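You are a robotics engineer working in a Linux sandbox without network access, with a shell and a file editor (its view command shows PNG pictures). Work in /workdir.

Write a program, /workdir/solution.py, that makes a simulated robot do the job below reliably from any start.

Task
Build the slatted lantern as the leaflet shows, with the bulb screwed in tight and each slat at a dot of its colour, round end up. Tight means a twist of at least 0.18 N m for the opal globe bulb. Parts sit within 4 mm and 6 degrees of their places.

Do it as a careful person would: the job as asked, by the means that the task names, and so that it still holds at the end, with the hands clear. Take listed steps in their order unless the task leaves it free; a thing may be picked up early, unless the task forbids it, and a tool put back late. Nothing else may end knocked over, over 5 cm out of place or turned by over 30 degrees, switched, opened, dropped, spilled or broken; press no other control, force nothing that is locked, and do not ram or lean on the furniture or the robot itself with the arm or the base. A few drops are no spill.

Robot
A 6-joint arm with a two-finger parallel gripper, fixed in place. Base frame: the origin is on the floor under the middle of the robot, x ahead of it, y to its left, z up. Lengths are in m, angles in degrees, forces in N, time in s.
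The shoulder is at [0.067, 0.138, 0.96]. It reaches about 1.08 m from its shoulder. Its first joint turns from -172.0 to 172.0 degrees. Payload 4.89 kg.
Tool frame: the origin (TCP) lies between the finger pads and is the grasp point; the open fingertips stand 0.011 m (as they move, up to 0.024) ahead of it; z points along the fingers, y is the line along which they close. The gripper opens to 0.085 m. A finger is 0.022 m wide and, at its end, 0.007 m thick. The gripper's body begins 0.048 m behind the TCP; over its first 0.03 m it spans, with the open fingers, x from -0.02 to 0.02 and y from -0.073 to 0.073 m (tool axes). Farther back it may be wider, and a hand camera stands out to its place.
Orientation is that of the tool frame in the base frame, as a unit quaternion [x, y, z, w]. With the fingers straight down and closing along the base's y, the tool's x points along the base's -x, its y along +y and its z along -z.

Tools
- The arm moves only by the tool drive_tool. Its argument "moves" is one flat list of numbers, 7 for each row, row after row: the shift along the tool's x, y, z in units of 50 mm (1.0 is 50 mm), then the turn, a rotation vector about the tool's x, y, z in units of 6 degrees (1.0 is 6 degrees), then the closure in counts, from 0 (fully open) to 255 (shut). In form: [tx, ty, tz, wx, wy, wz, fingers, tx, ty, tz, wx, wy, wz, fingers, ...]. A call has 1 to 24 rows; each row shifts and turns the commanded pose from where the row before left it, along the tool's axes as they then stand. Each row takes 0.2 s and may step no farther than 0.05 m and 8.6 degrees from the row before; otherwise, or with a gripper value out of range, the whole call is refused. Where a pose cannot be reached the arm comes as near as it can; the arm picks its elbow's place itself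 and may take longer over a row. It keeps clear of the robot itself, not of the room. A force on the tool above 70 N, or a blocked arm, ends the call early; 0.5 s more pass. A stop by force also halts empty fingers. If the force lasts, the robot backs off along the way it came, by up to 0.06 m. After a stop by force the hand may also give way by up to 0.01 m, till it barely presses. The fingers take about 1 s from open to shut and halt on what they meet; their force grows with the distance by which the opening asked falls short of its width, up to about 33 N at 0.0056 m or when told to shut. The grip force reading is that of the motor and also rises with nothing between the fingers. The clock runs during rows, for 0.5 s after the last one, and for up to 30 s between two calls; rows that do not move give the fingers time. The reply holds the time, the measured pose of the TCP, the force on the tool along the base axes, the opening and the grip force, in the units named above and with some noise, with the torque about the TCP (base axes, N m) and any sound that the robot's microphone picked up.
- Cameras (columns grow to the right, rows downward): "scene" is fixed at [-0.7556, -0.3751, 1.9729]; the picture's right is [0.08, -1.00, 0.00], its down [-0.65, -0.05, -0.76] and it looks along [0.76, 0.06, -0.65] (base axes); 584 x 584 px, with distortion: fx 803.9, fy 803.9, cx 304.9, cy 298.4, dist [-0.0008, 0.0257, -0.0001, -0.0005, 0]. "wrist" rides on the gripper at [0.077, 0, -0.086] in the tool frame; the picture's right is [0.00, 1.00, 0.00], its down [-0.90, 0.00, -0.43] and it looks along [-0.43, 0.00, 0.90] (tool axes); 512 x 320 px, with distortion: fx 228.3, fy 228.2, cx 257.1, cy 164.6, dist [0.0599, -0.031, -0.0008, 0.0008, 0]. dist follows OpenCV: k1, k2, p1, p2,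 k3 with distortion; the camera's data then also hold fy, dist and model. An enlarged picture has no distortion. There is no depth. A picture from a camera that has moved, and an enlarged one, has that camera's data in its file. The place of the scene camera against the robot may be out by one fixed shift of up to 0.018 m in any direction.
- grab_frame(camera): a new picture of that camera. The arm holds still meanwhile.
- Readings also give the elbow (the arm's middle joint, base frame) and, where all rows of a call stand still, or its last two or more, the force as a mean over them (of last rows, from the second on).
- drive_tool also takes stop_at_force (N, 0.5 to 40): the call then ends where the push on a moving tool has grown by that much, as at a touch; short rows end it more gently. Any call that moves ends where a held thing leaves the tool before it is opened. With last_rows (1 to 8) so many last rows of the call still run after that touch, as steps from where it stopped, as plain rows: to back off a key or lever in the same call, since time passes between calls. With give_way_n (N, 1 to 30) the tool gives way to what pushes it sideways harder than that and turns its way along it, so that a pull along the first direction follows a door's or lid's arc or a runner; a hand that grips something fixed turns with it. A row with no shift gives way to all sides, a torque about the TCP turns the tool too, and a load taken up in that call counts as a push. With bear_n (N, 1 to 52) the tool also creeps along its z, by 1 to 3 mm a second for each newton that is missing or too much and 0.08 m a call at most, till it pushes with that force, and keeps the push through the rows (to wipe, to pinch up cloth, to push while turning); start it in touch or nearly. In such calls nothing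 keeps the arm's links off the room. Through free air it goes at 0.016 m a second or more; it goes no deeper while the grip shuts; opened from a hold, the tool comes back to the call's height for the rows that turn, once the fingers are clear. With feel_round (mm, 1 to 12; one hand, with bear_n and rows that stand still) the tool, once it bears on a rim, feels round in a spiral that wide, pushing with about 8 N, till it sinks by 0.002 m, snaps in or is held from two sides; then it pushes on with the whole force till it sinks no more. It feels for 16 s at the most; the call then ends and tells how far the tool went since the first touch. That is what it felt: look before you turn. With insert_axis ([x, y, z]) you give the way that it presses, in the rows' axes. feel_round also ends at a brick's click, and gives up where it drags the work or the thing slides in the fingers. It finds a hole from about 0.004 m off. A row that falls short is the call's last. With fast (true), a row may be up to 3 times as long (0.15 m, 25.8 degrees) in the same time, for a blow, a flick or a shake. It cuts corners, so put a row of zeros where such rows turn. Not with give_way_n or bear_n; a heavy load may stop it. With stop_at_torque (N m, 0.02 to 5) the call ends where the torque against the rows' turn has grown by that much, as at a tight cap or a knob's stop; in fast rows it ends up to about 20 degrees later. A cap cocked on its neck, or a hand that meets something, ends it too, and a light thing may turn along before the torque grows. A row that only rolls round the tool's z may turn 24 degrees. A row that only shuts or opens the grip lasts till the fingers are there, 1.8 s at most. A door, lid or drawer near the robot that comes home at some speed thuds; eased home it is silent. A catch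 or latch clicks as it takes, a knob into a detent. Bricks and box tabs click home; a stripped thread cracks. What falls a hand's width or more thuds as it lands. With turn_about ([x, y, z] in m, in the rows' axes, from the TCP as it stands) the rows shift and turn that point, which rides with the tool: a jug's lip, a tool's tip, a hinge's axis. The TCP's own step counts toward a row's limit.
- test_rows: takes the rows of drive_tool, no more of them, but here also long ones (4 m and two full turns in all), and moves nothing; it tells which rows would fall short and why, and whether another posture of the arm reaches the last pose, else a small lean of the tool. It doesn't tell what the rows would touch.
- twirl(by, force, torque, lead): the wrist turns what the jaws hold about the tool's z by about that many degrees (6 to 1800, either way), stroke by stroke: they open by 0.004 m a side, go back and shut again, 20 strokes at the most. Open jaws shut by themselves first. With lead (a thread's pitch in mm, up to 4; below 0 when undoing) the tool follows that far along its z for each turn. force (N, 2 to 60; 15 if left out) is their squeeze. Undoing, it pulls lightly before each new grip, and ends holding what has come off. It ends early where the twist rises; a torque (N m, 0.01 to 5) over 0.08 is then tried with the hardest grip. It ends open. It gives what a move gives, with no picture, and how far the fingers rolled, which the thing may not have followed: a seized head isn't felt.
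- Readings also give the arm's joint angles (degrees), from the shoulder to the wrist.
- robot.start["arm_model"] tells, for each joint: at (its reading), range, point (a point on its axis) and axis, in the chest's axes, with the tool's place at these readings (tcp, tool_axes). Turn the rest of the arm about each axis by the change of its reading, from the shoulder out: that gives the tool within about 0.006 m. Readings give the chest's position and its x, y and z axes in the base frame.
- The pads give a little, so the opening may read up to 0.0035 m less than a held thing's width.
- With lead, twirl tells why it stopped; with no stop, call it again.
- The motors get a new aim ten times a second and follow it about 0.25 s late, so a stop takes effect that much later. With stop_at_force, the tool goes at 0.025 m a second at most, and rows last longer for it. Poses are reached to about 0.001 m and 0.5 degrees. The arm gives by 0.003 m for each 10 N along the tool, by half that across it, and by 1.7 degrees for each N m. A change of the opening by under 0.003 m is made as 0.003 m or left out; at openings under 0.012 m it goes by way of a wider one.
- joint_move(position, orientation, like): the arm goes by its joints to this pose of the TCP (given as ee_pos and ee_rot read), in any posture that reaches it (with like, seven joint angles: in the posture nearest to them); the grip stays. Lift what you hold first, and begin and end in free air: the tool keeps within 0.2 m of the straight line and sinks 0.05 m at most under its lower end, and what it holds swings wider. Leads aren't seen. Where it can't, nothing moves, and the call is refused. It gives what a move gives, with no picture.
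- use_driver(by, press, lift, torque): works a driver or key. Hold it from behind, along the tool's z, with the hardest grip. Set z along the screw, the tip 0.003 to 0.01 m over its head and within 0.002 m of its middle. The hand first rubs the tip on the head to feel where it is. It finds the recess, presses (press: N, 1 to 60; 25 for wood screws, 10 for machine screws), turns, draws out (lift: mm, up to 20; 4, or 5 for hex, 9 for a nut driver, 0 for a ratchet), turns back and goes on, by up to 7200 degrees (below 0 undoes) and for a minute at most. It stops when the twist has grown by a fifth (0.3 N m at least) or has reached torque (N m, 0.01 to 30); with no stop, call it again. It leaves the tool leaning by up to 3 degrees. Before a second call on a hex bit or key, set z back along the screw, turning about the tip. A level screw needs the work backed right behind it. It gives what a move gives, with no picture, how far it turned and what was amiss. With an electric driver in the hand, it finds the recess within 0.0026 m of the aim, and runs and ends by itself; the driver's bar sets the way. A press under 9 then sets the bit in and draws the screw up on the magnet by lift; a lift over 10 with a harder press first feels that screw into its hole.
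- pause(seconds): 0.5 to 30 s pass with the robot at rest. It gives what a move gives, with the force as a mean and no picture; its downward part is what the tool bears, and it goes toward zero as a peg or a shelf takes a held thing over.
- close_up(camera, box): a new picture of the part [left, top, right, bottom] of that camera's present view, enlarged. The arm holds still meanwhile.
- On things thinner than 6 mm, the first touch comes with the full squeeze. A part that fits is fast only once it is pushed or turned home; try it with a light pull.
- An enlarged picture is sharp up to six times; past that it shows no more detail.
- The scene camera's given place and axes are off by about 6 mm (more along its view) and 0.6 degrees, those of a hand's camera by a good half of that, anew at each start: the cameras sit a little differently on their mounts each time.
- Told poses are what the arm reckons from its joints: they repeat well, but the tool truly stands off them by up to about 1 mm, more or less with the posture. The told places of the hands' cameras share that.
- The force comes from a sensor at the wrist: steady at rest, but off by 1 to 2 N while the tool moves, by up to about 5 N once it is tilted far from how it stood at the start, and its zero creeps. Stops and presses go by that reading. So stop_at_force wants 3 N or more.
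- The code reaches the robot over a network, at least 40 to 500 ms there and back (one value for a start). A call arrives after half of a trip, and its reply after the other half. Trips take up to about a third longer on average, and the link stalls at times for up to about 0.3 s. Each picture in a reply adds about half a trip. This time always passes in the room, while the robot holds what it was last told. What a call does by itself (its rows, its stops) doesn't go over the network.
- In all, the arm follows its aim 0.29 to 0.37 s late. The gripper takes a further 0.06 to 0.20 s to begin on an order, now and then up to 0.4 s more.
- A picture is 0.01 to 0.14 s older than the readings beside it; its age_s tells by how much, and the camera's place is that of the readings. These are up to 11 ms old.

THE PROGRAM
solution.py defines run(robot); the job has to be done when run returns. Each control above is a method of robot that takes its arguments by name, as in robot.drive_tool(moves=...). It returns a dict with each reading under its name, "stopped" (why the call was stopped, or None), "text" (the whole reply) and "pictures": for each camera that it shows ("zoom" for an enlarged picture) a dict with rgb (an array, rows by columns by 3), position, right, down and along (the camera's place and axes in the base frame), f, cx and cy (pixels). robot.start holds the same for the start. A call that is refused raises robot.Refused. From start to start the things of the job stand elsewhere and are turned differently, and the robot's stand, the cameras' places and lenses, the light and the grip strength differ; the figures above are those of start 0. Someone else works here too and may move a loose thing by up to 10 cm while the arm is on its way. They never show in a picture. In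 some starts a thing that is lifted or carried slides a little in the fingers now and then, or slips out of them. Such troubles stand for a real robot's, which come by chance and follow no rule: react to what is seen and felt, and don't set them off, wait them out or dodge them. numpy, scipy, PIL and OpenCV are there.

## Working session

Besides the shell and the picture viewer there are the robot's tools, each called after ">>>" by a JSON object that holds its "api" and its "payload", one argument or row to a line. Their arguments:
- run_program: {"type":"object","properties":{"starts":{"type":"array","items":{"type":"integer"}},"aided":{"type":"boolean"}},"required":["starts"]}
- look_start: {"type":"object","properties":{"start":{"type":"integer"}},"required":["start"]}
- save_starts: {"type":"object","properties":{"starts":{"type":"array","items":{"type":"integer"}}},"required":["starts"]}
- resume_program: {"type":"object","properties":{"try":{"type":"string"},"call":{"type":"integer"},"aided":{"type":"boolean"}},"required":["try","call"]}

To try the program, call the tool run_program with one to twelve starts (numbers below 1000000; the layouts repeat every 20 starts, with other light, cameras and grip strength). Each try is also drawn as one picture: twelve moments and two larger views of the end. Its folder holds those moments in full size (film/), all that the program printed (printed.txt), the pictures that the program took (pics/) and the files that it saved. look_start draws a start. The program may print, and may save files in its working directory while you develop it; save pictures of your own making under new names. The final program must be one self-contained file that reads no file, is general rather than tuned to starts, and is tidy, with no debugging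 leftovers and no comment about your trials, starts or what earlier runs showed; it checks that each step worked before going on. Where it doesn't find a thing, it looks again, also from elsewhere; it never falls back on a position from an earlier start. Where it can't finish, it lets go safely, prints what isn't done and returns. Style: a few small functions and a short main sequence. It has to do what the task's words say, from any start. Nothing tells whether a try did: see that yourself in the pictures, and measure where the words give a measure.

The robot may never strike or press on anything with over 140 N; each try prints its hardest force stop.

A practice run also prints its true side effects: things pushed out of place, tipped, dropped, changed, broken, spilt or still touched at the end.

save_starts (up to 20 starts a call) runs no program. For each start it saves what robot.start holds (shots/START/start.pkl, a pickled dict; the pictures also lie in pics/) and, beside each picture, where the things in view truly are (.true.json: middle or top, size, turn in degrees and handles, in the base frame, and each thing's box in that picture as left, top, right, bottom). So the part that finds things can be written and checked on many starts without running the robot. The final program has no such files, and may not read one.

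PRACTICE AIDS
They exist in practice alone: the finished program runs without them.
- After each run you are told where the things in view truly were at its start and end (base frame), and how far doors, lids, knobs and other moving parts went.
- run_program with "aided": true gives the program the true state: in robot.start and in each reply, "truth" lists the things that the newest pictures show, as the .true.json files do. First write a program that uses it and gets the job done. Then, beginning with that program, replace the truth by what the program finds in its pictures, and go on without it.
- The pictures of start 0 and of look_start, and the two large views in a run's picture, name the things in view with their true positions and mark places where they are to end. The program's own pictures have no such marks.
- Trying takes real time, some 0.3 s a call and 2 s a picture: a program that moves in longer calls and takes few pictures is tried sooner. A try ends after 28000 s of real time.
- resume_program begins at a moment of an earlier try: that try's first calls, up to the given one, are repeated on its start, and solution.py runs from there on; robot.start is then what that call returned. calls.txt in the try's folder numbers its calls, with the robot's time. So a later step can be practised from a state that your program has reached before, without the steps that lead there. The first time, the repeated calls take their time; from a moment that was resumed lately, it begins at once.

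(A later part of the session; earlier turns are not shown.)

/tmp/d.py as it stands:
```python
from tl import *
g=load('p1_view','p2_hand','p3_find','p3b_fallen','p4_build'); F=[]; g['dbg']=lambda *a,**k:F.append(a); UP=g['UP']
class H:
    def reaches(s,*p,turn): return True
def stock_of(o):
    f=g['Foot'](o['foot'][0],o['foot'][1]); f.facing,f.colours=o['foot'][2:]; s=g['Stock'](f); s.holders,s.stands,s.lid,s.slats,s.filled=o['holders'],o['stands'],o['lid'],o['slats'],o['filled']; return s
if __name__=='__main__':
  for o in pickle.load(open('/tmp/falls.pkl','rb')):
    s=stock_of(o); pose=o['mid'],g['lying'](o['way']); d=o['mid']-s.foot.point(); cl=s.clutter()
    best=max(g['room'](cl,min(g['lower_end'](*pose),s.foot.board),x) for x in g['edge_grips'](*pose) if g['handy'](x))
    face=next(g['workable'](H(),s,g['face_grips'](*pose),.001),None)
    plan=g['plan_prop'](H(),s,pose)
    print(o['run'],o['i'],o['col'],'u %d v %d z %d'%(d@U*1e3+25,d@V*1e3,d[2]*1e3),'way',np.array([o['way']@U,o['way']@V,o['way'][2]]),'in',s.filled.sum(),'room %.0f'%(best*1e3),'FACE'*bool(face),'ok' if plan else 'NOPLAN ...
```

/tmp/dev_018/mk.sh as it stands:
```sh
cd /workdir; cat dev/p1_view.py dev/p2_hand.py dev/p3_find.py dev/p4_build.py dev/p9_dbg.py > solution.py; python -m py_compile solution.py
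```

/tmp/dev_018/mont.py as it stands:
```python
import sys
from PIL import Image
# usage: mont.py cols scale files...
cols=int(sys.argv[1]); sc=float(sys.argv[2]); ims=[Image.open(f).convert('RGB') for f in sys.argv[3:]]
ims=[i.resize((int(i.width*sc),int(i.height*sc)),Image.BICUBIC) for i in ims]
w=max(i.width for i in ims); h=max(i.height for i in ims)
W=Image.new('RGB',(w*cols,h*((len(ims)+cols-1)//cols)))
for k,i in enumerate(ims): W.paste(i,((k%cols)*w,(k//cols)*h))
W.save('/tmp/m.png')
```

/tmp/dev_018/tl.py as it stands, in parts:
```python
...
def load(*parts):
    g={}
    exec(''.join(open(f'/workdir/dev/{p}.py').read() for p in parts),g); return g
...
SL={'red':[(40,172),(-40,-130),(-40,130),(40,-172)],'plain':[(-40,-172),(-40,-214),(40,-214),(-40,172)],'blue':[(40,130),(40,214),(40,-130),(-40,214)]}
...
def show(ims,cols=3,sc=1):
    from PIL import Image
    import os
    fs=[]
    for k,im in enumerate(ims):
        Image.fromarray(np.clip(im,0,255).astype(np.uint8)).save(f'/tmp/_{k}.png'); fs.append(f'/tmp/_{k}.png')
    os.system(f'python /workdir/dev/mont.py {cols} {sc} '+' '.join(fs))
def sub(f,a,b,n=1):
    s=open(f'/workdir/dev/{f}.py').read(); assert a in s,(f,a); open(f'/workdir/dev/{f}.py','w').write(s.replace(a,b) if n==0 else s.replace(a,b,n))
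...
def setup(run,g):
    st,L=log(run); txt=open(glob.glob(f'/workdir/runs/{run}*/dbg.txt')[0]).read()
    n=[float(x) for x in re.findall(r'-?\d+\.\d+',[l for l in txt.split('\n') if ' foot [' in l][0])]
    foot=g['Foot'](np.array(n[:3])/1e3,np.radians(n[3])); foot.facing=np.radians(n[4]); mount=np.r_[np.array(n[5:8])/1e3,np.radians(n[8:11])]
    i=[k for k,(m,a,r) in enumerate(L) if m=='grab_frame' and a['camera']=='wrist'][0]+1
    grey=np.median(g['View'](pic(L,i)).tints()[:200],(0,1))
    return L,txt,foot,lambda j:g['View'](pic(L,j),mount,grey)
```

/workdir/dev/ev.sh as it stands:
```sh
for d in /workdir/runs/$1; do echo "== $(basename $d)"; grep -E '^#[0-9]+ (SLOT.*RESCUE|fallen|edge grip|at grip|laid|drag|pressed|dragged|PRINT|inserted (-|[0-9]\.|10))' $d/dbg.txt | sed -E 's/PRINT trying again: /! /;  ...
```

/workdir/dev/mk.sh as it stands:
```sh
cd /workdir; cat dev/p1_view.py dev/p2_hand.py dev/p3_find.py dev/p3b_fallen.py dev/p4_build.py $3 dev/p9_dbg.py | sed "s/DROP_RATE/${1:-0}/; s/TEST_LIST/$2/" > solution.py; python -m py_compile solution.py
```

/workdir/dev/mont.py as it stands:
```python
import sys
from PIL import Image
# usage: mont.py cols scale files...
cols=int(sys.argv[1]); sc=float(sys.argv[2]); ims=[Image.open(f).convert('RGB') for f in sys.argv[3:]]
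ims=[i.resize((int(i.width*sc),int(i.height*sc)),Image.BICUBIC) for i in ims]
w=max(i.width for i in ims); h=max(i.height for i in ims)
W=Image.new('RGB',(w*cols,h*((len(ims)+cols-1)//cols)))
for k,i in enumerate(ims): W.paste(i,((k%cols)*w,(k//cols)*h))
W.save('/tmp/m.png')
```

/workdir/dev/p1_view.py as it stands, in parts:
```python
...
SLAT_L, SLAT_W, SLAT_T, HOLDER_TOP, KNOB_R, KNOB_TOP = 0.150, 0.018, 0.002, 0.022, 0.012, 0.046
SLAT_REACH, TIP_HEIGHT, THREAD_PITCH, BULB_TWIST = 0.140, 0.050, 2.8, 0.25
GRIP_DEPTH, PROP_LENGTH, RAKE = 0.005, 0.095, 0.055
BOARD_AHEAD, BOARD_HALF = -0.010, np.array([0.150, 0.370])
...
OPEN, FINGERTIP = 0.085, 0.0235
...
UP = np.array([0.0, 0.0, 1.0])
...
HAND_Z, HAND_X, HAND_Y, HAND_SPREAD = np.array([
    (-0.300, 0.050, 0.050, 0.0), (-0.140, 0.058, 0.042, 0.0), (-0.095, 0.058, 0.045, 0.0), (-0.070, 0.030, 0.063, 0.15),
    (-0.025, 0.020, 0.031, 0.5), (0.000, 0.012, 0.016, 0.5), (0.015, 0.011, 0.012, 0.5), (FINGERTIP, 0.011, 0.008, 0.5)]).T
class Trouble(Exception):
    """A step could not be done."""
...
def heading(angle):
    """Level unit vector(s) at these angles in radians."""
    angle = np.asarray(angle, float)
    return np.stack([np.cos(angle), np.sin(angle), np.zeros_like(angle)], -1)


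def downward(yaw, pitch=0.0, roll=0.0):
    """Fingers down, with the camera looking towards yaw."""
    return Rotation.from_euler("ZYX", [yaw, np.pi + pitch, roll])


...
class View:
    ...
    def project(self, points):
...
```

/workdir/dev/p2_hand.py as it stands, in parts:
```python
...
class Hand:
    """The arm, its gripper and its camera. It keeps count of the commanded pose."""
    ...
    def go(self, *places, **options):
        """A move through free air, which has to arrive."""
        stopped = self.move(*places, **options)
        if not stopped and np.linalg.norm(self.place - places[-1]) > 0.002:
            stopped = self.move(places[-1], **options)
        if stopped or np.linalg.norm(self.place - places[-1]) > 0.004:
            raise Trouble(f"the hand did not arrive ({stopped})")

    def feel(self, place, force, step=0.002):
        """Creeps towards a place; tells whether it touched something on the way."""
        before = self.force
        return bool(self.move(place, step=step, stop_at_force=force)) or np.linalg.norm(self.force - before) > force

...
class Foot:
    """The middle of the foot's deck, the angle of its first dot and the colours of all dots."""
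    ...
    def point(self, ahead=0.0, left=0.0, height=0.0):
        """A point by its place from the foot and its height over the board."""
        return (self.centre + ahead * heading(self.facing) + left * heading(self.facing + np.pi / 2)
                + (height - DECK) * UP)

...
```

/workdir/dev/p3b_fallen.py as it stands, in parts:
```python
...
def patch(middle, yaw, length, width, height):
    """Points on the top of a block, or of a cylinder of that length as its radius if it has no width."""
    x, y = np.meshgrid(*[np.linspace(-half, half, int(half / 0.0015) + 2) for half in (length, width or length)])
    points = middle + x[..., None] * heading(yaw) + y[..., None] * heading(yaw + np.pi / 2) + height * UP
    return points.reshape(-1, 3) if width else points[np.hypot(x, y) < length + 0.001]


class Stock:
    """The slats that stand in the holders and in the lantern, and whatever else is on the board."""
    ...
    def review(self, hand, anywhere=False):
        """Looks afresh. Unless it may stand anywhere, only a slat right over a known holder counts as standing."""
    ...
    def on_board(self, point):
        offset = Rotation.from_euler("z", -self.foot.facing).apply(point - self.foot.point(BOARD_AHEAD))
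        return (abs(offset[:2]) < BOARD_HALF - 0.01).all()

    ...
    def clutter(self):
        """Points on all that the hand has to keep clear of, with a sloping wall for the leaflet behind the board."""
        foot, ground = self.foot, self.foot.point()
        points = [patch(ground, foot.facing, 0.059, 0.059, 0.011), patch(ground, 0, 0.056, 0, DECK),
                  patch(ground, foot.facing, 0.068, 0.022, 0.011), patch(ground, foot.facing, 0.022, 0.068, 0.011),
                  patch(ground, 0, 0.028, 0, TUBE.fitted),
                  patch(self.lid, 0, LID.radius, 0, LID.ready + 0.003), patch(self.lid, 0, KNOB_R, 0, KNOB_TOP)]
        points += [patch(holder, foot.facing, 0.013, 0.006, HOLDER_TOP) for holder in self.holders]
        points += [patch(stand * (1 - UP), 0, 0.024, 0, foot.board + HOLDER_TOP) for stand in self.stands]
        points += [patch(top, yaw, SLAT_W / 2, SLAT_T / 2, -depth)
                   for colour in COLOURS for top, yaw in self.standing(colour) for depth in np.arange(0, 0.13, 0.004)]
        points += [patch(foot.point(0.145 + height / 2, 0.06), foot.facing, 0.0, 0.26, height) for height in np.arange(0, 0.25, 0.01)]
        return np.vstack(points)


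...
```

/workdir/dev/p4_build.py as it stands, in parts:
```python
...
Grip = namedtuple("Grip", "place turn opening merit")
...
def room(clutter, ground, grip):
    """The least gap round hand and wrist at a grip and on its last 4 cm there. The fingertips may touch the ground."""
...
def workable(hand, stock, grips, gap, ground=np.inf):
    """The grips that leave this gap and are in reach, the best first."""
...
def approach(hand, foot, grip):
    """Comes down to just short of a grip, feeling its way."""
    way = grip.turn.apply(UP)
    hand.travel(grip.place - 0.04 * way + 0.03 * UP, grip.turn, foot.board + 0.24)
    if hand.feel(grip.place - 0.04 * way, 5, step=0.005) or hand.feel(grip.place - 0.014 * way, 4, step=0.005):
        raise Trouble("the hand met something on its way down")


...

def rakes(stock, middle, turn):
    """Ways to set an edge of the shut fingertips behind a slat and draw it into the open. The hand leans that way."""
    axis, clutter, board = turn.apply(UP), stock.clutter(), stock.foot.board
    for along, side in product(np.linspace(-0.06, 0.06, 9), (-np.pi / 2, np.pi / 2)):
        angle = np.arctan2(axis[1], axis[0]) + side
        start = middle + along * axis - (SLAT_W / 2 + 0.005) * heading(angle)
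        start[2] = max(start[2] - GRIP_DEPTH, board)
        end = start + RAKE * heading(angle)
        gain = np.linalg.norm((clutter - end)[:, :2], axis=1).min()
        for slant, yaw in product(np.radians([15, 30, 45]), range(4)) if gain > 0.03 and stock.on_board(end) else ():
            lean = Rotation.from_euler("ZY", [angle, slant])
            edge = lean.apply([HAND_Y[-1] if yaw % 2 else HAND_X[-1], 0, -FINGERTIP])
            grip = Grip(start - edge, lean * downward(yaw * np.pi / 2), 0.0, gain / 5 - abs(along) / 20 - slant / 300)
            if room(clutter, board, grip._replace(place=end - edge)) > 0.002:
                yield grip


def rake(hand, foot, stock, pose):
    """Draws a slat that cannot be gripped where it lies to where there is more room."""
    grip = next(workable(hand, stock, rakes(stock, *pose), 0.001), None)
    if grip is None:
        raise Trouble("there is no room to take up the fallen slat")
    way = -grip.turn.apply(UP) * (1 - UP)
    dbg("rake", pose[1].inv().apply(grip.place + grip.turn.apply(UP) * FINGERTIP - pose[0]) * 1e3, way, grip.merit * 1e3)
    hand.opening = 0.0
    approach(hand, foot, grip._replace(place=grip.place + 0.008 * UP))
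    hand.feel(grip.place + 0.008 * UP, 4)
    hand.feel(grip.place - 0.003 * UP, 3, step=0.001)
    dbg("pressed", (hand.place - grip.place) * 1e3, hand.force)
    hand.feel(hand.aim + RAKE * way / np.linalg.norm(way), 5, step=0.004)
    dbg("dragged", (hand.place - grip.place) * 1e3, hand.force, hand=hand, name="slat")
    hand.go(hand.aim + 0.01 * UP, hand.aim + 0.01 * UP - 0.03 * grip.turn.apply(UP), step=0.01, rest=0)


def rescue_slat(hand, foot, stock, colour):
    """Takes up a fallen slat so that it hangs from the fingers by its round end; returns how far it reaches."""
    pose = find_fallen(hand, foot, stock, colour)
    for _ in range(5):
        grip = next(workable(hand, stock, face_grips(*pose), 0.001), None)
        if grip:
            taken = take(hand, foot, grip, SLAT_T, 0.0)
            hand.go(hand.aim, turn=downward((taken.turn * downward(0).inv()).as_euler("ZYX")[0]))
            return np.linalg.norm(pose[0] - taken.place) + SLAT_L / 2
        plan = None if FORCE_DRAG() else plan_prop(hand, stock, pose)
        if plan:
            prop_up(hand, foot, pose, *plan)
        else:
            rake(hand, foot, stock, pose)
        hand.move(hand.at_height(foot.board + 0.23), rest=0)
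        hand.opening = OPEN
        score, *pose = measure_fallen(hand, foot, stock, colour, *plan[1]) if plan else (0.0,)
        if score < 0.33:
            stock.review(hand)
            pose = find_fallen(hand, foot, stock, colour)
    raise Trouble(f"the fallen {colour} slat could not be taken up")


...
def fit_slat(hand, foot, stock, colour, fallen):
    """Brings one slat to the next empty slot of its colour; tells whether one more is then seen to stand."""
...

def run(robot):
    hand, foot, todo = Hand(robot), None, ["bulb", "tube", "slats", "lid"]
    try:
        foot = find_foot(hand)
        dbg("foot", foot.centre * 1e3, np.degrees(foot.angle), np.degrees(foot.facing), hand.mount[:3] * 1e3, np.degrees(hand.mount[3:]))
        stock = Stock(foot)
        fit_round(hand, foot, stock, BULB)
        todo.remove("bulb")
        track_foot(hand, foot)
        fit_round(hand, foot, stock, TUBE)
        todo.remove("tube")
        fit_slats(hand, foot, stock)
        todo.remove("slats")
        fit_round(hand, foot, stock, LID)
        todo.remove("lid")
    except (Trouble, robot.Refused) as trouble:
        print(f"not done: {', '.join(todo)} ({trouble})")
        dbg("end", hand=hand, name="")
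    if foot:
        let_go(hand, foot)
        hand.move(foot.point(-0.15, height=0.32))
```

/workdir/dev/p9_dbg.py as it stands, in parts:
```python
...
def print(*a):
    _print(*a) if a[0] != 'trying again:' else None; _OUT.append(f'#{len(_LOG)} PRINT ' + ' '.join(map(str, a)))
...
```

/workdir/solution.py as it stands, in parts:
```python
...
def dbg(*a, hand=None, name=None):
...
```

View /tmp/m.png

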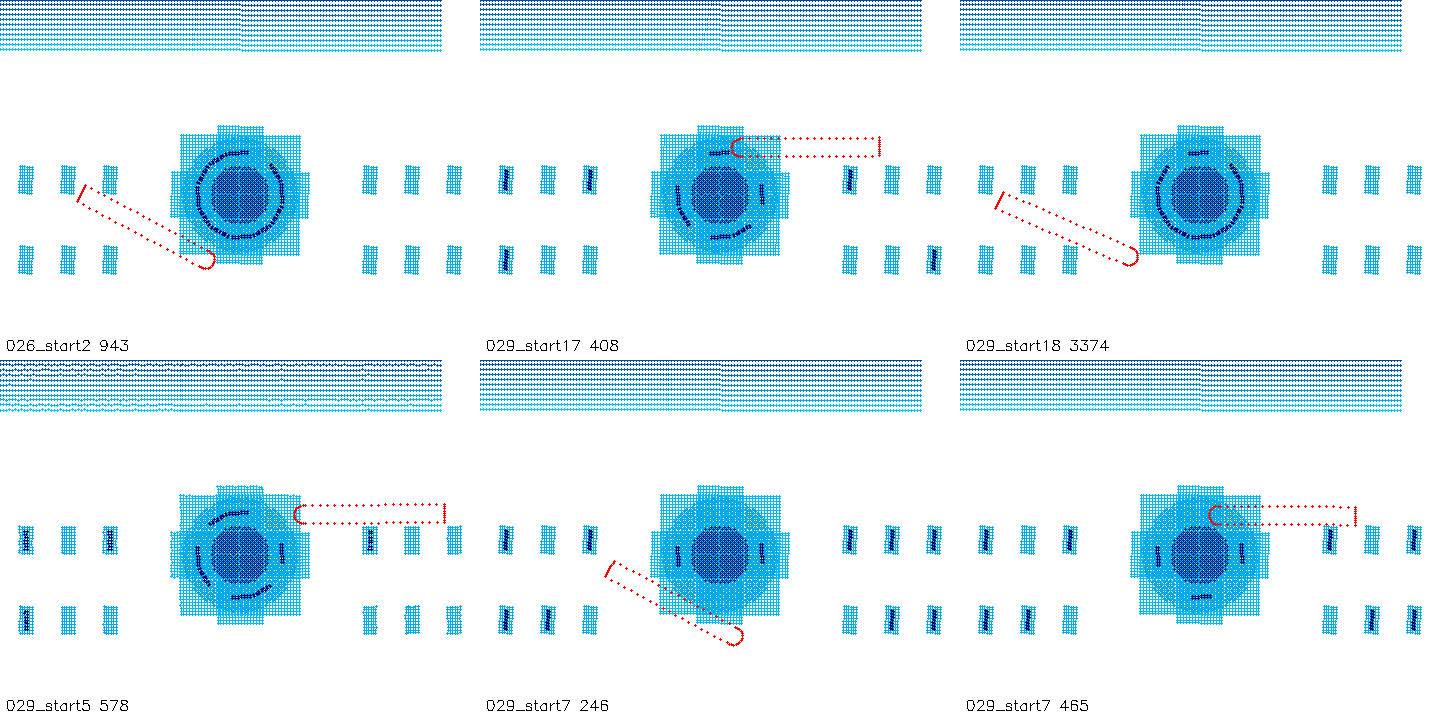

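```bash
cd /workdir/runs; for d in 029_start1 029_start5 029_start7 029_start17 029_start18; do echo == $d; grep -E '^#[0-9]+ (fallen|drag|pressed|dragged)' $d/dbg.txt | grep -B2 -A2 -E 'pressed' | sed -E 's/ \| w .*//; s/\.([0-9])[0-9]\b/.\1/g; s/ true.*//' | cut -c1-110 | head -16; done; python - <<'EOF'
import json,glob
for f in sorted(glob.glob('/workdir/shots/*/pics/*scene.true.json'))[:2]:
    T=json.load(open(f)); T=T if isinstance(T,list) else T.get('things',T)
    print(sorted({t['name'] for t in T}))
EOF
```

```text
== 029_start1
#271 fallen red 0.6 [502.5 -474.3 776.9] tilt 78.1 way 42.6
#272 drag [-30.0 51.9 0.0] [4.9 23.5 -20.3] tilt 40.1
#278 pressed [0.6 -0.5 0.7] [-2.0 -1.3 0.8]
#279 dragged [-15.0 26.0 1.6] [-1.5 -1.2 -0.9]
#314 fallen red 0.5 [490.0 -455.8 776.4] tilt 79.4 way 49.4
#325 drag [-30.0 51.9 0.0] [4.3 23.7 -20.3] tilt 40.1
#331 pressed [-0.2 0.8 0.2] [-1.7 -1.4 1.1]
#332 dragged [-10.2 18.8 0.8] [-1.5 -0.7 -0.7]
#367 fallen red 0.4 [481.5 -443.2 774.5] tilt 81.7 way 53.3
#427 fallen red 0.4 [481.5 -443.0 775.2] tilt 81.8 way 53.3
#428 drag [15.0 25.9 0.0] [0.0 23.2 -26.6] tilt 0.0
#434 pressed [0.5 0.5 4.7] [-0.2 0.2 1.8]
#435 dragged [16.0 26.3 4.7] [-0.6 -0.1 0.6]
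#470 fallen red 0.5 [478.4 -440.5 765.8] tilt 86.9 way 57.1
#553 fallen red 0.5 [478.6 -440.6 766.0] tilt 86.9 way 57.1
#554 drag [-30.0 51.9 0.0] [5.9 24.8 64.3] tilt 40.1
== 029_start5
#578 fallen plain 0.6 [562.3 -562.7 764.1] tilt 87.6 way 45.6
#579 drag [-0.0 -60.0 0.0] [-1.6 25.7 -57.3] tilt 20.0
#585 pressed [0.7 -0.4 -0.1] [-1.1 -0.4 3.5]
#586 dragged [0.4 -60.2 -0.0] [-1.2 0.1 2.4]
#621 fallen plain 0.7 [562.7 -566.0 764.3] tilt 87.7 way 45.8
#639 drag [-0.0 -60.0 0.0] [-1.6 25.7 -57.4] tilt 20.0
#645 pressed [0.7 -0.0 -0.9] [-1.4 0.1 3.4]
#646 dragged [0.9 -58.9 -0.7] [-0.9 0.4 3.2]
#681 fallen plain 0.6 [561.8 -567.2 761.1] tilt 90.1 way -134.1
#699 drag [-0.0 -60.0 0.0] [1.6 25.8 58.3] tilt 20.0
#705 pressed [0.2 0.3 -0.2] [-0.9 -0.3 4.0]
#706 dragged [0.4 -59.9 -0.7] [-0.8 0.2 2.9]
#741 fallen plain 0.6 [562.7 -570.5 760.8] tilt 89.6 way 46.0
#761 drag [15.0 -25.9 0.0] [-1.6 25.8 -58.2] tilt 20.0
#767 pressed [1.1 -0.7 0.2] [-0.9 -0.2 4.4]
#768 dragged [16.0 -26.5 0.3] [-1.5 -0.3 2.9]
== 029_start7
#246 fallen red 0.4 [551.4 -234.3 768.9] tilt 86.4 way -163.5
#247 drag [0.0 60.0 0.0] [1.6 25.8 60.0] tilt 20.0
#254 pressed [-0.1 -0.2 -6.1] [-1.2 0.9 3.3]
#255 dragged [-0.1 59.9 -7.2] [-0.2 -0.1 0.0]
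#290 fallen red 0.3 [550.4 -236.2 768.8] tilt 88.9 way -173.4
#301 drag [0.0 60.0 0.0] [-4.0 24.9 65.8] tilt 40.1
#307 pressed [-0.5 0.8 -4.9] [-0.8 1.7 -0.1]
#308 dragged [-0.2 61.2 -4.2] [-0.1 0.2 -1.4]
#343 fallen red 0.3 [550.0 -235.8 768.6] tilt 89.7 way -177.5
--
#465 fallen red 0.5 [524.8 -386.7 778.7] tilt 76.5 way 44.7
#466 drag [30.0 -51.9 0.0] [2.2 25.0 66.5] tilt 20.0
#473 pressed [0.8 -0.7 -5.1] [0.5 -3.1 4.1]
#474 dragged [30.5 -51.4 -6.7] [0.2 -0.1 0.3]
#509 fallen red 0.5 [530.6 -394.1 776.1] tilt 79.8 way 45.3
#520 drag [30.0 -51.9 0.0] [2.2 25.5 3.9] tilt 20.0
== 029_start17
#408 fallen plain 0.4 [527.3 -324.2 774.4] tilt 80.1 way 45.3
#409 drag [-0.0 -60.0 0.0] [-1.7 25.8 -62.1] tilt 40.1
#415 pressed [-1.2 -0.5 0.0] [1.5 2.3 3.9]
#416 dragged [-0.8 -59.6 0.1] [1.3 2.7 2.8]
#451 fallen plain 0.4 [526.9 -324.4 774.8] tilt 80.0 way 45.4
#462 drag [-0.0 -60.0 0.0] [-1.6 25.8 -62.0] tilt 40.1
#468 pressed [-0.2 -0.1 -0.2] [1.3 2.4 4.1]
#469 dragged [-0.2 -58.9 -0.3] [1.1 2.4 2.9]
#504 fallen plain 0.4 [527.2 -324.7 774.3] tilt 80.3 way 45.3
#517 drag [-0.0 -60.0 0.0] [-1.7 25.8 -62.1] tilt 40.1
#523 pressed [-0.0 -0.5 0.1] [1.6 1.9 4.2]
#524 dragged [-0.0 -59.0 0.2] [1.4 2.6 2.6]
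#559 fallen plain 0.0 [342.1 -144.2 780.9] tilt 94.1 way -133.6
#567 fallen plain 0.3 [527.3 -324.9 774.0] tilt 80.1 way 44.8
#578 drag [-0.0 -60.0 0.0] [-1.7 25.8 -62.1] tilt 40.1
#584 pressed [-0.2 -0.7 0.5] [1.7 2.1 3.5]
== 029_start18
#367 fallen plain 0.7 [583.4 -247.2 766.9] tilt 85.4 way 45.3
#368 drag [0.0 60.0 0.0] [0.0 23.4 -58.1] tilt 0.0
#374 pressed [0.7 0.3 1.0] [0.7 -0.3 1.3]
#375 dragged [0.8 60.9 0.9] [0.7 -0.1 0.1]
#410 fallen plain 0.7 [583.7 -246.7 766.9] tilt 85.3 way 45.4
--
#535 fallen plain 0.5 [611.9 -321.1 779.9] tilt 104.4 way -92.4
#536 drag [-51.9 30.0 0.0] [-5.9 23.4 -9.2] tilt 40.1
#542 pressed [-0.6 -0.5 0.9] [-0.6 -1.2 1.9]
#543 dragged [-53.4 29.9 0.6] [0.6 -1.2 0.1]
#578 fallen plain 0.4 [597.1 -318.9 765.5] tilt 93.1 way -83.2
#591 drag [-51.9 30.0 0.0] [-5.3 24.8 -5.4] tilt 40.1
#597 pressed [-0.0 -0.6 1.8] [-0.1 -1.3 2.2]
#598 dragged [-52.5 29.2 0.9] [-0.3 -0.7 -0.2]
#633 fallen plain 0.5 [595.9 -318.8 765.9] tilt 92.8 way -83.1
#644 drag [-30.0 51.9 0.0] [-5.3 24.8 -5.2] tilt 40.1
['blue slat', 'diffuser tube', 'lantern lid', 'opal globe bulb', 'plain slat', 'red slat']
['blue slat', 'diffuser tube', 'lantern foot', 'lantern lid', 'opal globe bulb', 'plain slat', 'red slat']
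```

```bash
cd /workdir/dev; cat > /tmp/l.py <<'EOF'
from tl import *
from scipy.optimize import least_squares
g=load('p1_view')
print(sorted(glob.glob('/workdir/shots/*'))[:30])
st=pickle.load(open('/workdir/shots/0/start.pkl','rb')); v=g['View'](st['pictures']['scene'])
T=json.load(open(glob.glob('/workdir/shots/0/pics/*scene.true.json')[0])); T=T if isinstance(T,list) else T['things']
S=np.array([t['centre'] for t in T if 'slat' in t['name']]); o=S.mean(0); o[2]=.759; print(len(S),o)
px=np.array([(383,142),(524,218),(333,238),(457,330)])
def pts(p): return o+np.array([p[0]*U+p[2]*V+[0,0,p[4]],p[0]*U+p[3]*V+[0,0,p[4]],p[1]*U+p[2]*V+[0,0,-.012],p[1]*U+p[3]*V+[0,0,-.012]])
f=least_squares(lambda p:(v.project(pts(p))-px).ravel(),[.3,.2,.2,-.2,.25]); print(f.x*1e3,f.fun)
ims=[]
for k in (0,3,5,7,11,14):
    try: ims.append(pickle.load(open(f'/workdir/shots/{k}/start.pkl','rb'))['pictures']['scene']['rgb'])
    except Exception as e: print(e)
show(ims,3,.7)
EOF
/tmp/py /tmp/l.py
```

```text
['/workdir/shots/0', '/workdir/shots/1', '/workdir/shots/10', '/workdir/shots/11', '/workdir/shots/12', '/workdir/shots/13', '/workdir/shots/14', '/workdir/shots/15', '/workdir/shots/16', '/workdir/shots/17', '/workdir/shots/18', '/workdir/shots/19', '/workdir/shots/2', '/workdir/shots/3', '/workdir/shots/4', '/workdir/shots/5', '/workdir/shots/6', '/workdir/shots/7', '/workdir/shots/8', '/workdir/shots/9']
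12 [ 0.5  -0.32  0.76]
[ 448.79  279.65  286.91 -144.58  210.62] [ 0.35  0.01 -0.38 -0.06 -2.23  2.72  2.04 -2.33]
```

View /tmp/m.png

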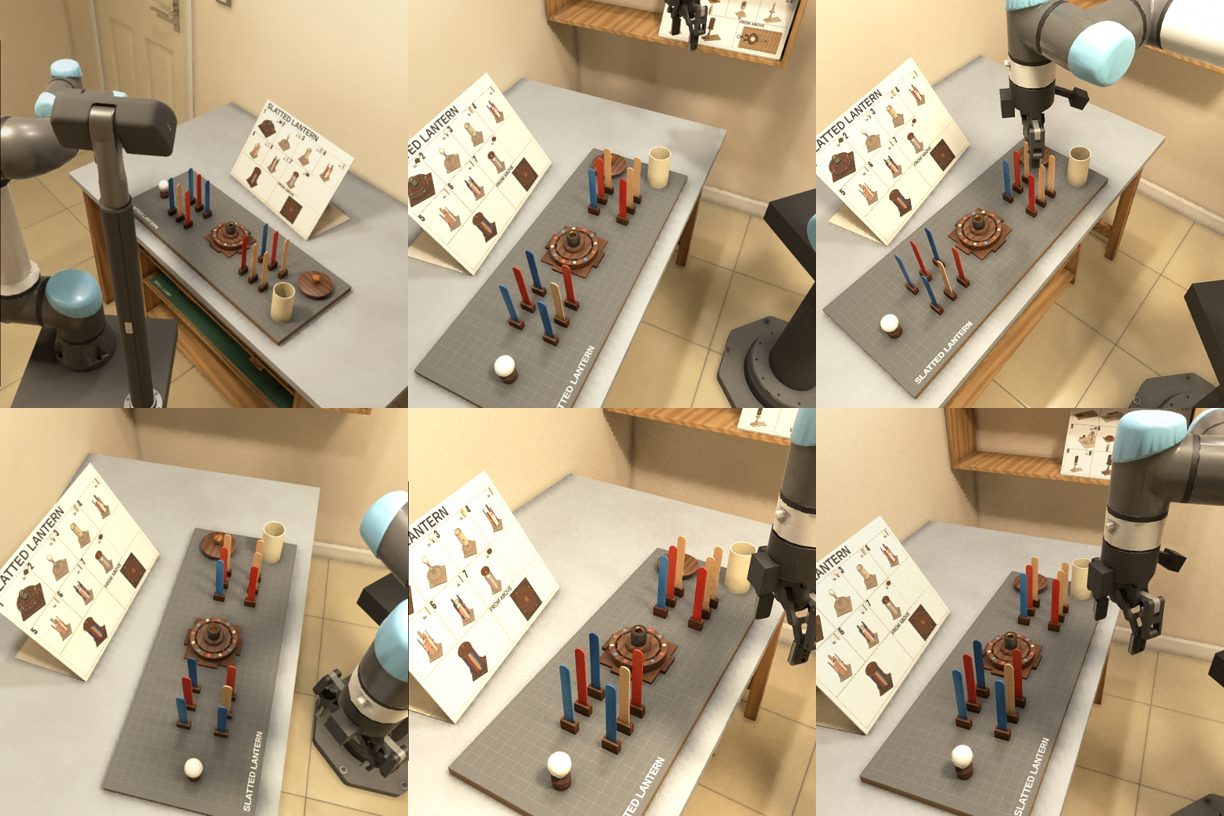

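```bash
cd /workdir/dev; cat > /tmp/l.py <<'EOF'
from tl import *
g=load('p1_view'); ims=[]
for k in range(20):
    st=pickle.load(open(f'/workdir/shots/{k}/start.pkl','rb')); v=g['View'](st['pictures']['scene'])
    T=json.load(open(glob.glob(f'/workdir/shots/{k}/pics/*scene.true.json')[0])); T=T if isinstance(T,list) else T['things']
    S=[t for t in T if t['name']=='red slat']; 
    best=None
    A=np.array([t['centre'] for t in T if 'slat' in t['name']]); N=[t['name'].split()[0] for t in T if 'slat' in t['name']]
    for u,w in SL[N[0]]:
        o=A[0]-(u*U+w*V)/1e3; e=sum(min(np.linalg.norm(a-o-(x*U+y*V)/1e3) for x,y in SL[n]) for a,n in zip(A,N))
        if best is None or e<best[0]: best=e,o
    o=best[1].copy(); o[2]-=.075
    im=st['pictures']['scene']['rgb'].copy()
    P=lambda u,w,h: tuple(int(x) for x in v.project(o+(u*U+w*V)/1e3+[0,0,h/1e3]))
    q=[P(449,287,210),P(449,-145,210),P(280,-145,-12),P(280,287,-12)]
    cv2.polylines(im,[np.array(q)],True,(255,0,0),2); ims.append(im); print(k,round(best[0]*1e3),o*1e3,end='; ')
show(ims,5,.45)
EOF
/tmp/py /tmp/l.py
```

```text
0 6 [ 501.09 -317.34  759.  ]; 1 6 [ 572.09 -388.34  759.  ]; 2 6 [ 537.09 -281.34  759.  ]; 3 5 [ 643.09 -246.34  759.  ]; 4 5 [ 466.09 -352.34  759.  ]; 5 6 [ 608.09 -423.34  759.  ]; 6 7 [ 608.09 -282.34  759.  ]; 7 6 [ 537.09 -281.34  759.  ]; 8 4 [ 643.09 -317.34  759.  ]; 9 5 [ 643.09 -246.34  759.  ]; 10 5 [ 537.09 -352.34  759.  ]; 11 5 [ 572.09 -317.34  759.  ]; 12 6 [ 466.09 -281.34  759.  ]; 13 5 [ 643.09 -246.34  759.  ]; 14 4 [ 537.09 -423.34  759.  ]; 15 6 [ 678.09 -282.34  759.  ]; 16 6 [ 502.09 -317.34  759.  ]; 17 5 [ 537.09 -211.34  759.  ]; 18 5 [ 643.09 -246.34  759.  ]; 19 6 [ 502.09 -317.34  759.  ]; 
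```

View /tmp/m.png

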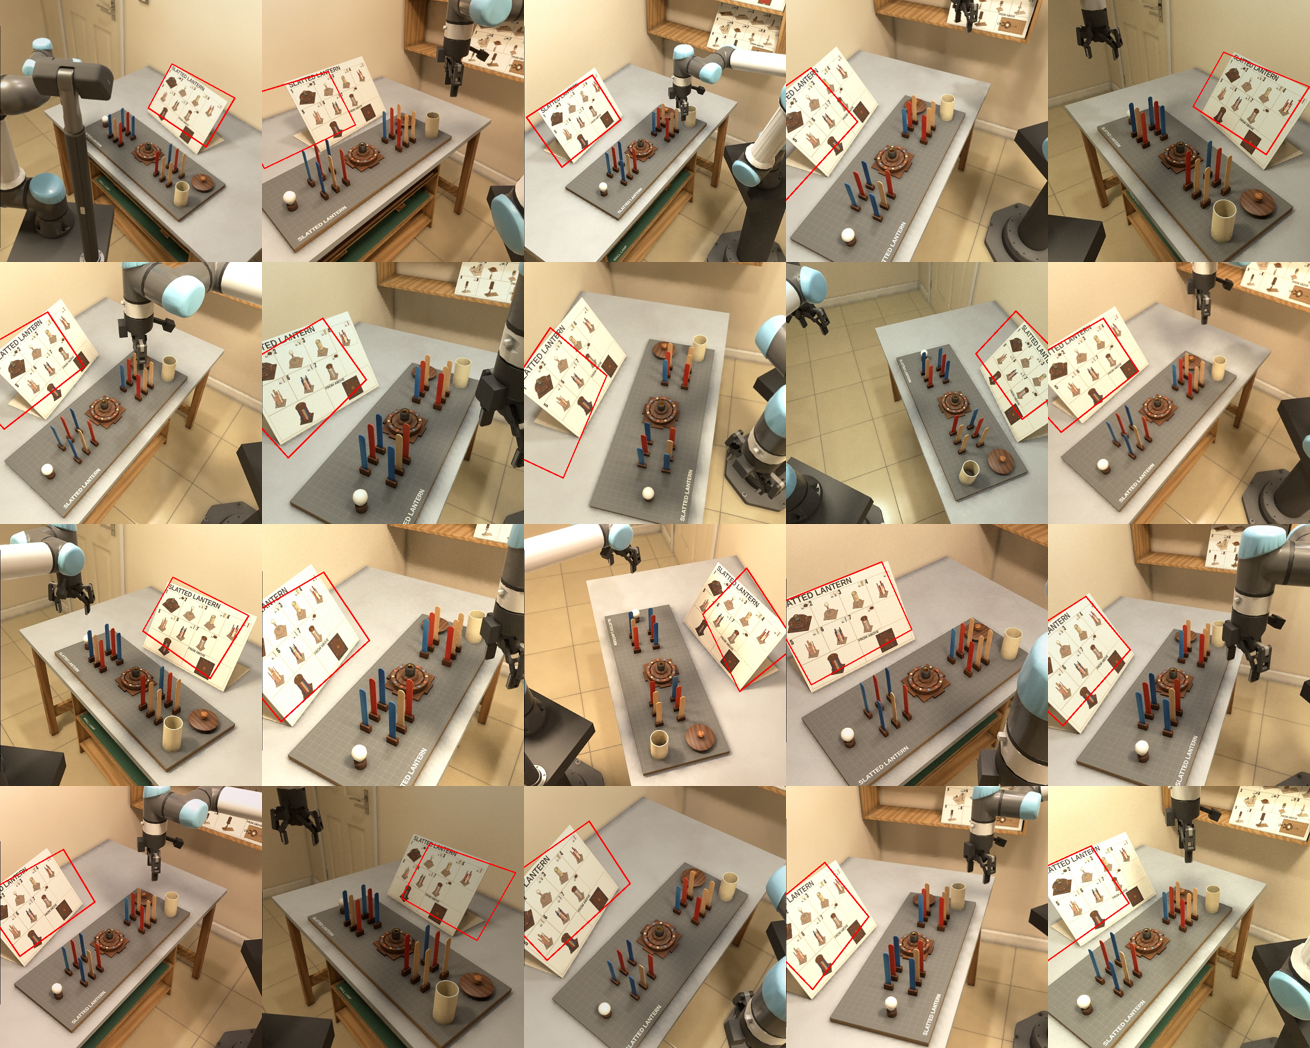

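```bash
cd /workdir/dev; sed -i 's/for k in range(20)/for k in (6,13,15,9,8,3)/; s/q=\[P(449.*/q=[P(355,420,210),P(355,-280,210),P(190,-280,-12),P(190,420,-12)]/; s/show(ims,5,.45)/show(ims,3,.72)/' /tmp/l.py; /tmp/py /tmp/l.py
```

```text
6 7 [ 608.09 -282.34  759.  ]; 13 5 [ 643.09 -246.34  759.  ]; 15 6 [ 678.09 -282.34  759.  ]; 9 5 [ 643.09 -246.34  759.  ]; 8 4 [ 643.09 -317.34  759.  ]; 3 5 [ 643.09 -246.34  759.  ]; 
```

View /tmp/m.png

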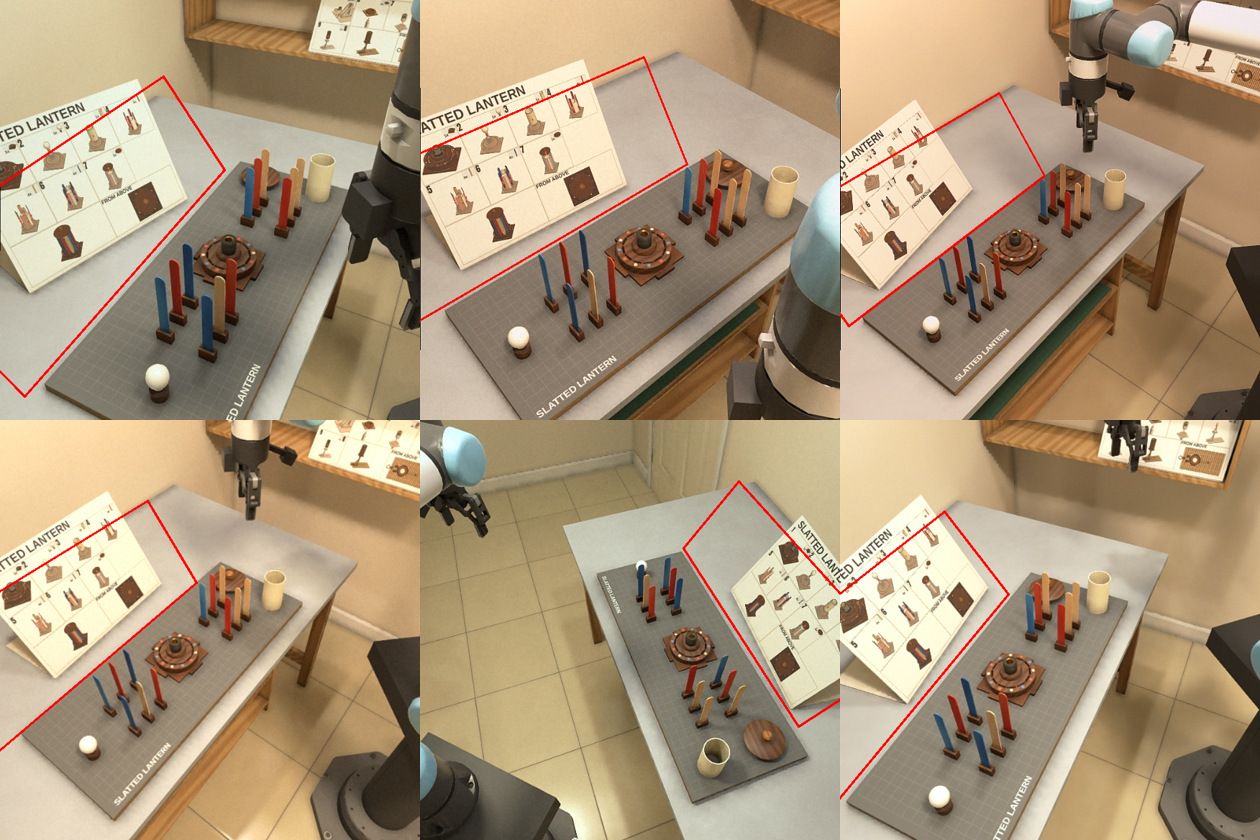

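```bash
cd /workdir/dev; cat > /tmp/e.py <<'EOF'
from tl import *
sub('p3b_fallen','''        points += [patch(foot.point(0.145 + height / 2, 0.06), foot.facing, 0.0, 0.26, height) for height in np.arange(0, 0.25, 0.01)]''',
'''        points += [foot.point(0.17 + 0.75 * height, left, height)
                   for height in np.arange(0, 0.23, 0.01) for left in np.arange(-0.27, 0.4, 0.01)]''')
s=open('/workdir/dev/p4_build.py').read()
a,b=s.index('def rakes('),s.index('def rescue_slat(')
s=s[:a]+'''def pushes(stock, middle, turn):
    """Points by a slat's edges and ends with a push from each, first those that bring it most into the open."""
    axis, clutter, board = turn.apply(UP), stock.clutter(), stock.foot.board
    low, tall = (KDTree(clutter[chosen, :2]) for chosen in (clutter[:, 2] < board + 0.03, clutter[:, 2] > board + 0.06))
    spine, found = np.linspace(-0.5, 0.5, 11) * SLAT_L, []
    line = middle + spine[:, None] * axis
    for k, quarter in [*product(range(1, 10), (1, 3)), (0, 0), (10, 2)]:
        way = heading(np.arctan2(axis[1], axis[0]) + quarter * np.pi / 2)
        lever = quarter % 2 * 12 * spine[k] / SLAT_L ** 2
        moved = line + PUSH * np.outer((1 + lever * spine) / (1 + lever * spine[k]), way)
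        lead = moved[k if quarter % 2 else 10 - k]
        if stock.on_board(moved[5]) and low.query((lead - np.linspace(0, 0.6, 7)[:, None] * PUSH * way)[:, :2])[0].min() > 0.01:
            gain = np.mean(np.minimum(tall.query(moved[:, :2])[0], 0.12) - np.minimum(tall.query(line[:, :2])[0], 0.12))
            found.append((gain, line[k] - way * quarter % 2 * 0 - way * (quarter % 2 * SLAT_W / 2 + 0.006), PUSH * way))
    return [push for gain, *push in sorted(found, key=lambda push: -push[0]) if gain > 0.005]


def pushing_grips(clutter, board, start, shift):
    """Poses of the shut hand with the fingertips' lowest edge at the start, from which it has room for the shift."""
    start = start + max(-GRIP_DEPTH, board - start[2]) * UP
    for slant, yaw in product(np.radians([-45, -30, -15, 15, 25, 35, 45]), range(4)):
        lean = Rotation.from_euler("ZY", [np.arctan2(shift[1], shift[0]), slant])
        edge = lean.apply([np.sign(slant) * (HAND_Y if yaw % 2 else HAND_X)[-1], 0, -FINGERTIP])
        grip = Grip(start - edge - (slant < 0) * 0.015 * shift / PUSH, lean * downward(yaw * np.pi / 2), 0.0, -abs(slant) / 300)
        if room(clutter, board, grip._replace(place=grip.place + shift)) > 0.001:
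            yield grip


def push_aside(hand, foot, stock, pose):
    """Pushes a slat that cannot be gripped where it lies to where there is more room."""
    for start, shift in pushes(stock, *pose):
        grip = next(workable(hand, stock, pushing_grips(stock.clutter(), foot.board, start, shift), 0.001), None)
        if grip:
            dbg("rake", pose[1].inv().apply(start - pose[0]) * 1e3, shift * 1e3, grip.turn.apply(UP))
            hand.opening = 0.0
            approach(hand, foot, grip._replace(place=grip.place + 0.008 * UP))
            hand.feel(grip.place + 0.008 * UP, 4)
            hand.feel(grip.place - 0.003 * UP, 3, step=0.001)
            dbg("pressed", (hand.place - grip.place) * 1e3, hand.force)
            hand.feel(hand.aim + shift, 5, step=0.004)
            dbg("dragged", (hand.place - grip.place) * 1e3, hand.force, hand=hand, name="slat")
            hand.go(hand.aim + 0.01 * UP, hand.aim + 0.01 * UP - 0.03 * grip.turn.apply(UP), step=0.01, rest=0)
            return
    raise Trouble("there is no room to take up the fallen slat")


'''+s[b:]
s=s.replace('rake(hand, foot, stock, pose)','push_aside(hand, foot, stock, pose)').replace(' - way * quarter % 2 * 0','')
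open('/workdir/dev/p4_build.py','w').write(s)
sub('p1_view','PROP_LENGTH, RAKE = 0.005, 0.095, 0.055','PROP_LENGTH, PUSH = 0.005, 0.095, 0.05')
EOF
/tmp/py /tmp/e.py
cat > /tmp/d2.py <<'EOF'
import sys; sys.path.insert(0,'/tmp')
from d import *
for o in pickle.load(open('/tmp/falls.pkl','rb')):
    if abs(o['way'][2])>.4: continue
    s=stock_of(o); pose=o['mid'],g['lying'](o['way']); d=o['mid']-s.foot.point(); t=time.time(); txt=''
    P=g['pushes'](s,*pose)
    for n,(st,sh) in enumerate(P):
        F.clear(); x=next(g['workable'](H(),s,g['pushing_grips'](s.clutter(),s.foot.board,st,sh),.001),None)
        if x:
            tip=st-s.foot.point(); w=-x.turn.apply(UP)
            txt='#%d at u %d v %d shift (%d %d) lean (%.2f %.2f) room %.0f'%(n,tip@U*1e3+25,tip@V*1e3,sh@U*1e3,sh@V*1e3,w@U,w@V,F[0][2]); break
    t=time.time()-t
    print(o['run'],o['i'],'u %d v %d z %d'%(d@U*1e3+25,d@V*1e3,d[2]*1e3),'ok' if g['plan_prop'](H(),s,pose) else 'NOPLAN',len(P),txt,'%.1fs'%t)
EOF
/tmp/py /tmp/d2.py
```

```text
022_start3 338 u -26 v -130 z 24 ok 4 #0 at u -11 v -100 shift (-49 0) lean (-0.42 -0.01) room 12 0.4s
022_start6 465 u -40 v 94 z 3 ok 5 #1 at u -41 v 73 shift (-33 37) lean (-0.38 0.43) room 3 0.7s
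026_start2 140 u -36 v 48 z 21 ok 6 #0 at u -22 v 52 shift (-48 -11) lean (-0.69 -0.16) room 1 0.3s
026_start2 280 u -50 v -35 z 2 NOPLAN 9 #7 at u -30 v -78 shift (-49 -5) lean (-0.26 -0.03) room 6 2.2s
026_start2 943 u -8 v 92 z 6 ok 5  1.4s
026_start5 457 u -51 v 44 z 3 ok 9 #4 at u -34 v 73 shift (-49 3) lean (-0.42 0.03) room 2 1.5s
029_start17 408 u 72 v -85 z 16 NOPLAN 7 #0 at u 57 v -85 shift (49 0) lean (0.57 0.00) room 10 0.3s
029_start17 1730 u 104 v 35 z 2 ok 10 #5 at u 64 v 82 shift (45 21) lean (0.38 0.18) room 6 1.6s
029_start17 2093 u 141 v -82 z 2 ok 7 #0 at u 181 v -107 shift (-38 -31) lean (-0.33 -0.27) room 4 0.4s
029_start18 367 u -41 v -42 z 8 ok 9 #4 at u -26 v -71 shift (-49 0) lean (-0.42 -0.00) room 2 1.3s
029_start18 1532 u -54 v 52 z 8 NOPLAN 10 #3 at u -41 v 69 shift (-49 -8) lean (-0.70 -0.12) room 3 1.3s
029_start18 3374 u -10 v 131 z 3 ok 2 #0 at u -14 v 84 shift (-45 19) lean (-0.39 0.17) room 8 0.4s
029_start5 578 u 65 v -129 z 6 NOPLAN 9 #3 at u 50 v -99 shift (49 0) lean (0.57 0.01) room 3 1.2s
029_start7 246 u -24 v 44 z 10 NOPLAN 7  1.7s
029_start7 465 u 64 v -82 z 19 NOPLAN 5 #0 at u 49 v -82 shift (49 0) lean (0.57 -0.00) room 6 0.4s
029_start7 2511 u 136 v -153 z 2 ok 0  0.1s
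```

```bash
cd /workdir/dev; cat > /tmp/e.py <<'EOF'
from tl import *
sub('p4_build','''    start = start + max(-GRIP_DEPTH, board - start[2]) * UP
''','')
sub('p4_build','hand.feel(grip.place - 0.003 * UP, 3, step=0.001)','hand.feel(grip.place - GRIP_DEPTH * UP, 3, step=0.001)')
sub('p4_build','''            found.append((gain, line[k] - way * (quarter % 2 * SLAT_W / 2 + 0.006), PUSH * way))''','''            found.append((gain, line[k] - way * (quarter % 2 * SLAT_W / 2 + 0.006), PUSH * way))''')
g=load('p1_view','p2_hand','p3_find','p3b_fallen')
C={}
for o in pickle.load(open('/tmp/falls.pkl','rb')):
    if (o['run'],o['i']) not in [('026_start2',280),('029_start18',1532),('029_start17',408),('029_start5',578),('029_start7',246),('029_start7',465)]: continue
    L,txt,foot,view=setup(o['run'],g)
    si=max(int(l.split()[0][1:]) for l in txt.split('\n') if ' stock ' in l and int(l.split()[0][1:])<o['i'])
    v=view(si); n=[float(x) for x in re.findall(r'-?\d+\.\d+',[l for l in txt.split('\n') if ' foot [' in l][0])]
    key=round(L[si-1][2]['time_s'])
    C[key]=dict(mount=np.r_[np.array(n[5:8])/1e3,np.radians(n[8:11])].tolist(),grey=np.array(v.grey).tolist(),foot=[o['foot'][0].tolist(),float(o['foot'][1]),float(o['foot'][2]),[str(c) for c in o['foot'][3]]],holders=[h.tolist() for h in o['holders']],stands=[h.tolist() for h in o['stands']],filled=o['filled'].tolist(),col=o['col'])
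    print(o['run'],si,L[si-1][0],key)
open('/workdir/dev/x_resume.py','w').write('\n\nCASES = '+repr(C)+'''


def run(robot):
    c = CASES[min(CASES, key=lambda t: abs(t - robot.start["time_s"]))]
    hand = Hand(robot); hand.mount, hand.grey = np.array(c["mount"]), np.array(c["grey"])
    foot = Foot(np.array(c["foot"][0]), c["foot"][1]); foot.facing, foot.colours = c["foot"][2:]
    stock = Stock(foot); stock.holders, stock.stands = list(np.array(c["holders"])), list(np.array(c["stands"])); stock.filled = np.array(c["filled"])
    for _ in range(2):
        stock.review(hand)
        if fit_slat(hand, foot, stock, c["col"], True):
            print("RESCUED"); break
''')
EOF
/tmp/py /tmp/e.py; sed -i "s/'ok' if g\['plan_prop'\](H(),s,pose) else 'NOPLAN',//" /tmp/d2.py; /tmp/py /tmp/d2.py | grep -E '280|408|1532|578|246|465|943'; cd ..; sh dev/mk.sh 0 "" dev/x_resume.py; head -3 runs/029_start7/calls.txt
```

```text
022_start6 465 u -40 v 94 z 3 5 #1 at u -41 v 73 shift (-33 37) lean (-0.47 0.52) room 6 0.8s
026_start2 280 u -50 v -35 z 2 9 #7 at u -30 v -78 shift (-49 -5) lean (-0.26 -0.03) room 7 2.0s
026_start2 943 u -8 v 92 z 6 5 #0 at u -2 v 72 shift (-44 23) lean (-0.62 0.33) room 2 0.3s
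029_start17 408 u 72 v -85 z 16 7 #0 at u 57 v -85 shift (49 0) lean (0.57 0.00) room 11 0.3s
029_start18 1532 u -54 v 52 z 8 10 #3 at u -41 v 69 shift (-49 -8) lean (-0.42 -0.07) room 3 1.2s
029_start5 578 u 65 v -129 z 6 9 #3 at u 50 v -99 shift (49 0) lean (0.57 0.01) room 3 1.2s
029_start7 246 u -24 v 44 z 10 7  1.7s
029_start7 465 u 64 v -82 z 19 5 #0 at u 49 v -82 shift (49 0) lean (0.57 -0.00) room 9 0.3s
1 0.1 s grab_frame
2 5.6 s drive_tool
3 5.8 s close_upTraceback (most recent call last):
  File "/tmp/e.py", line 13, in <module>
    key=round(L[si-1][2]['time_s'])
              ~~~~~~~~~~^^^^^^^^^^
KeyError: 'time_s'
cat: dev/x_resume.py: No such file or directory
```

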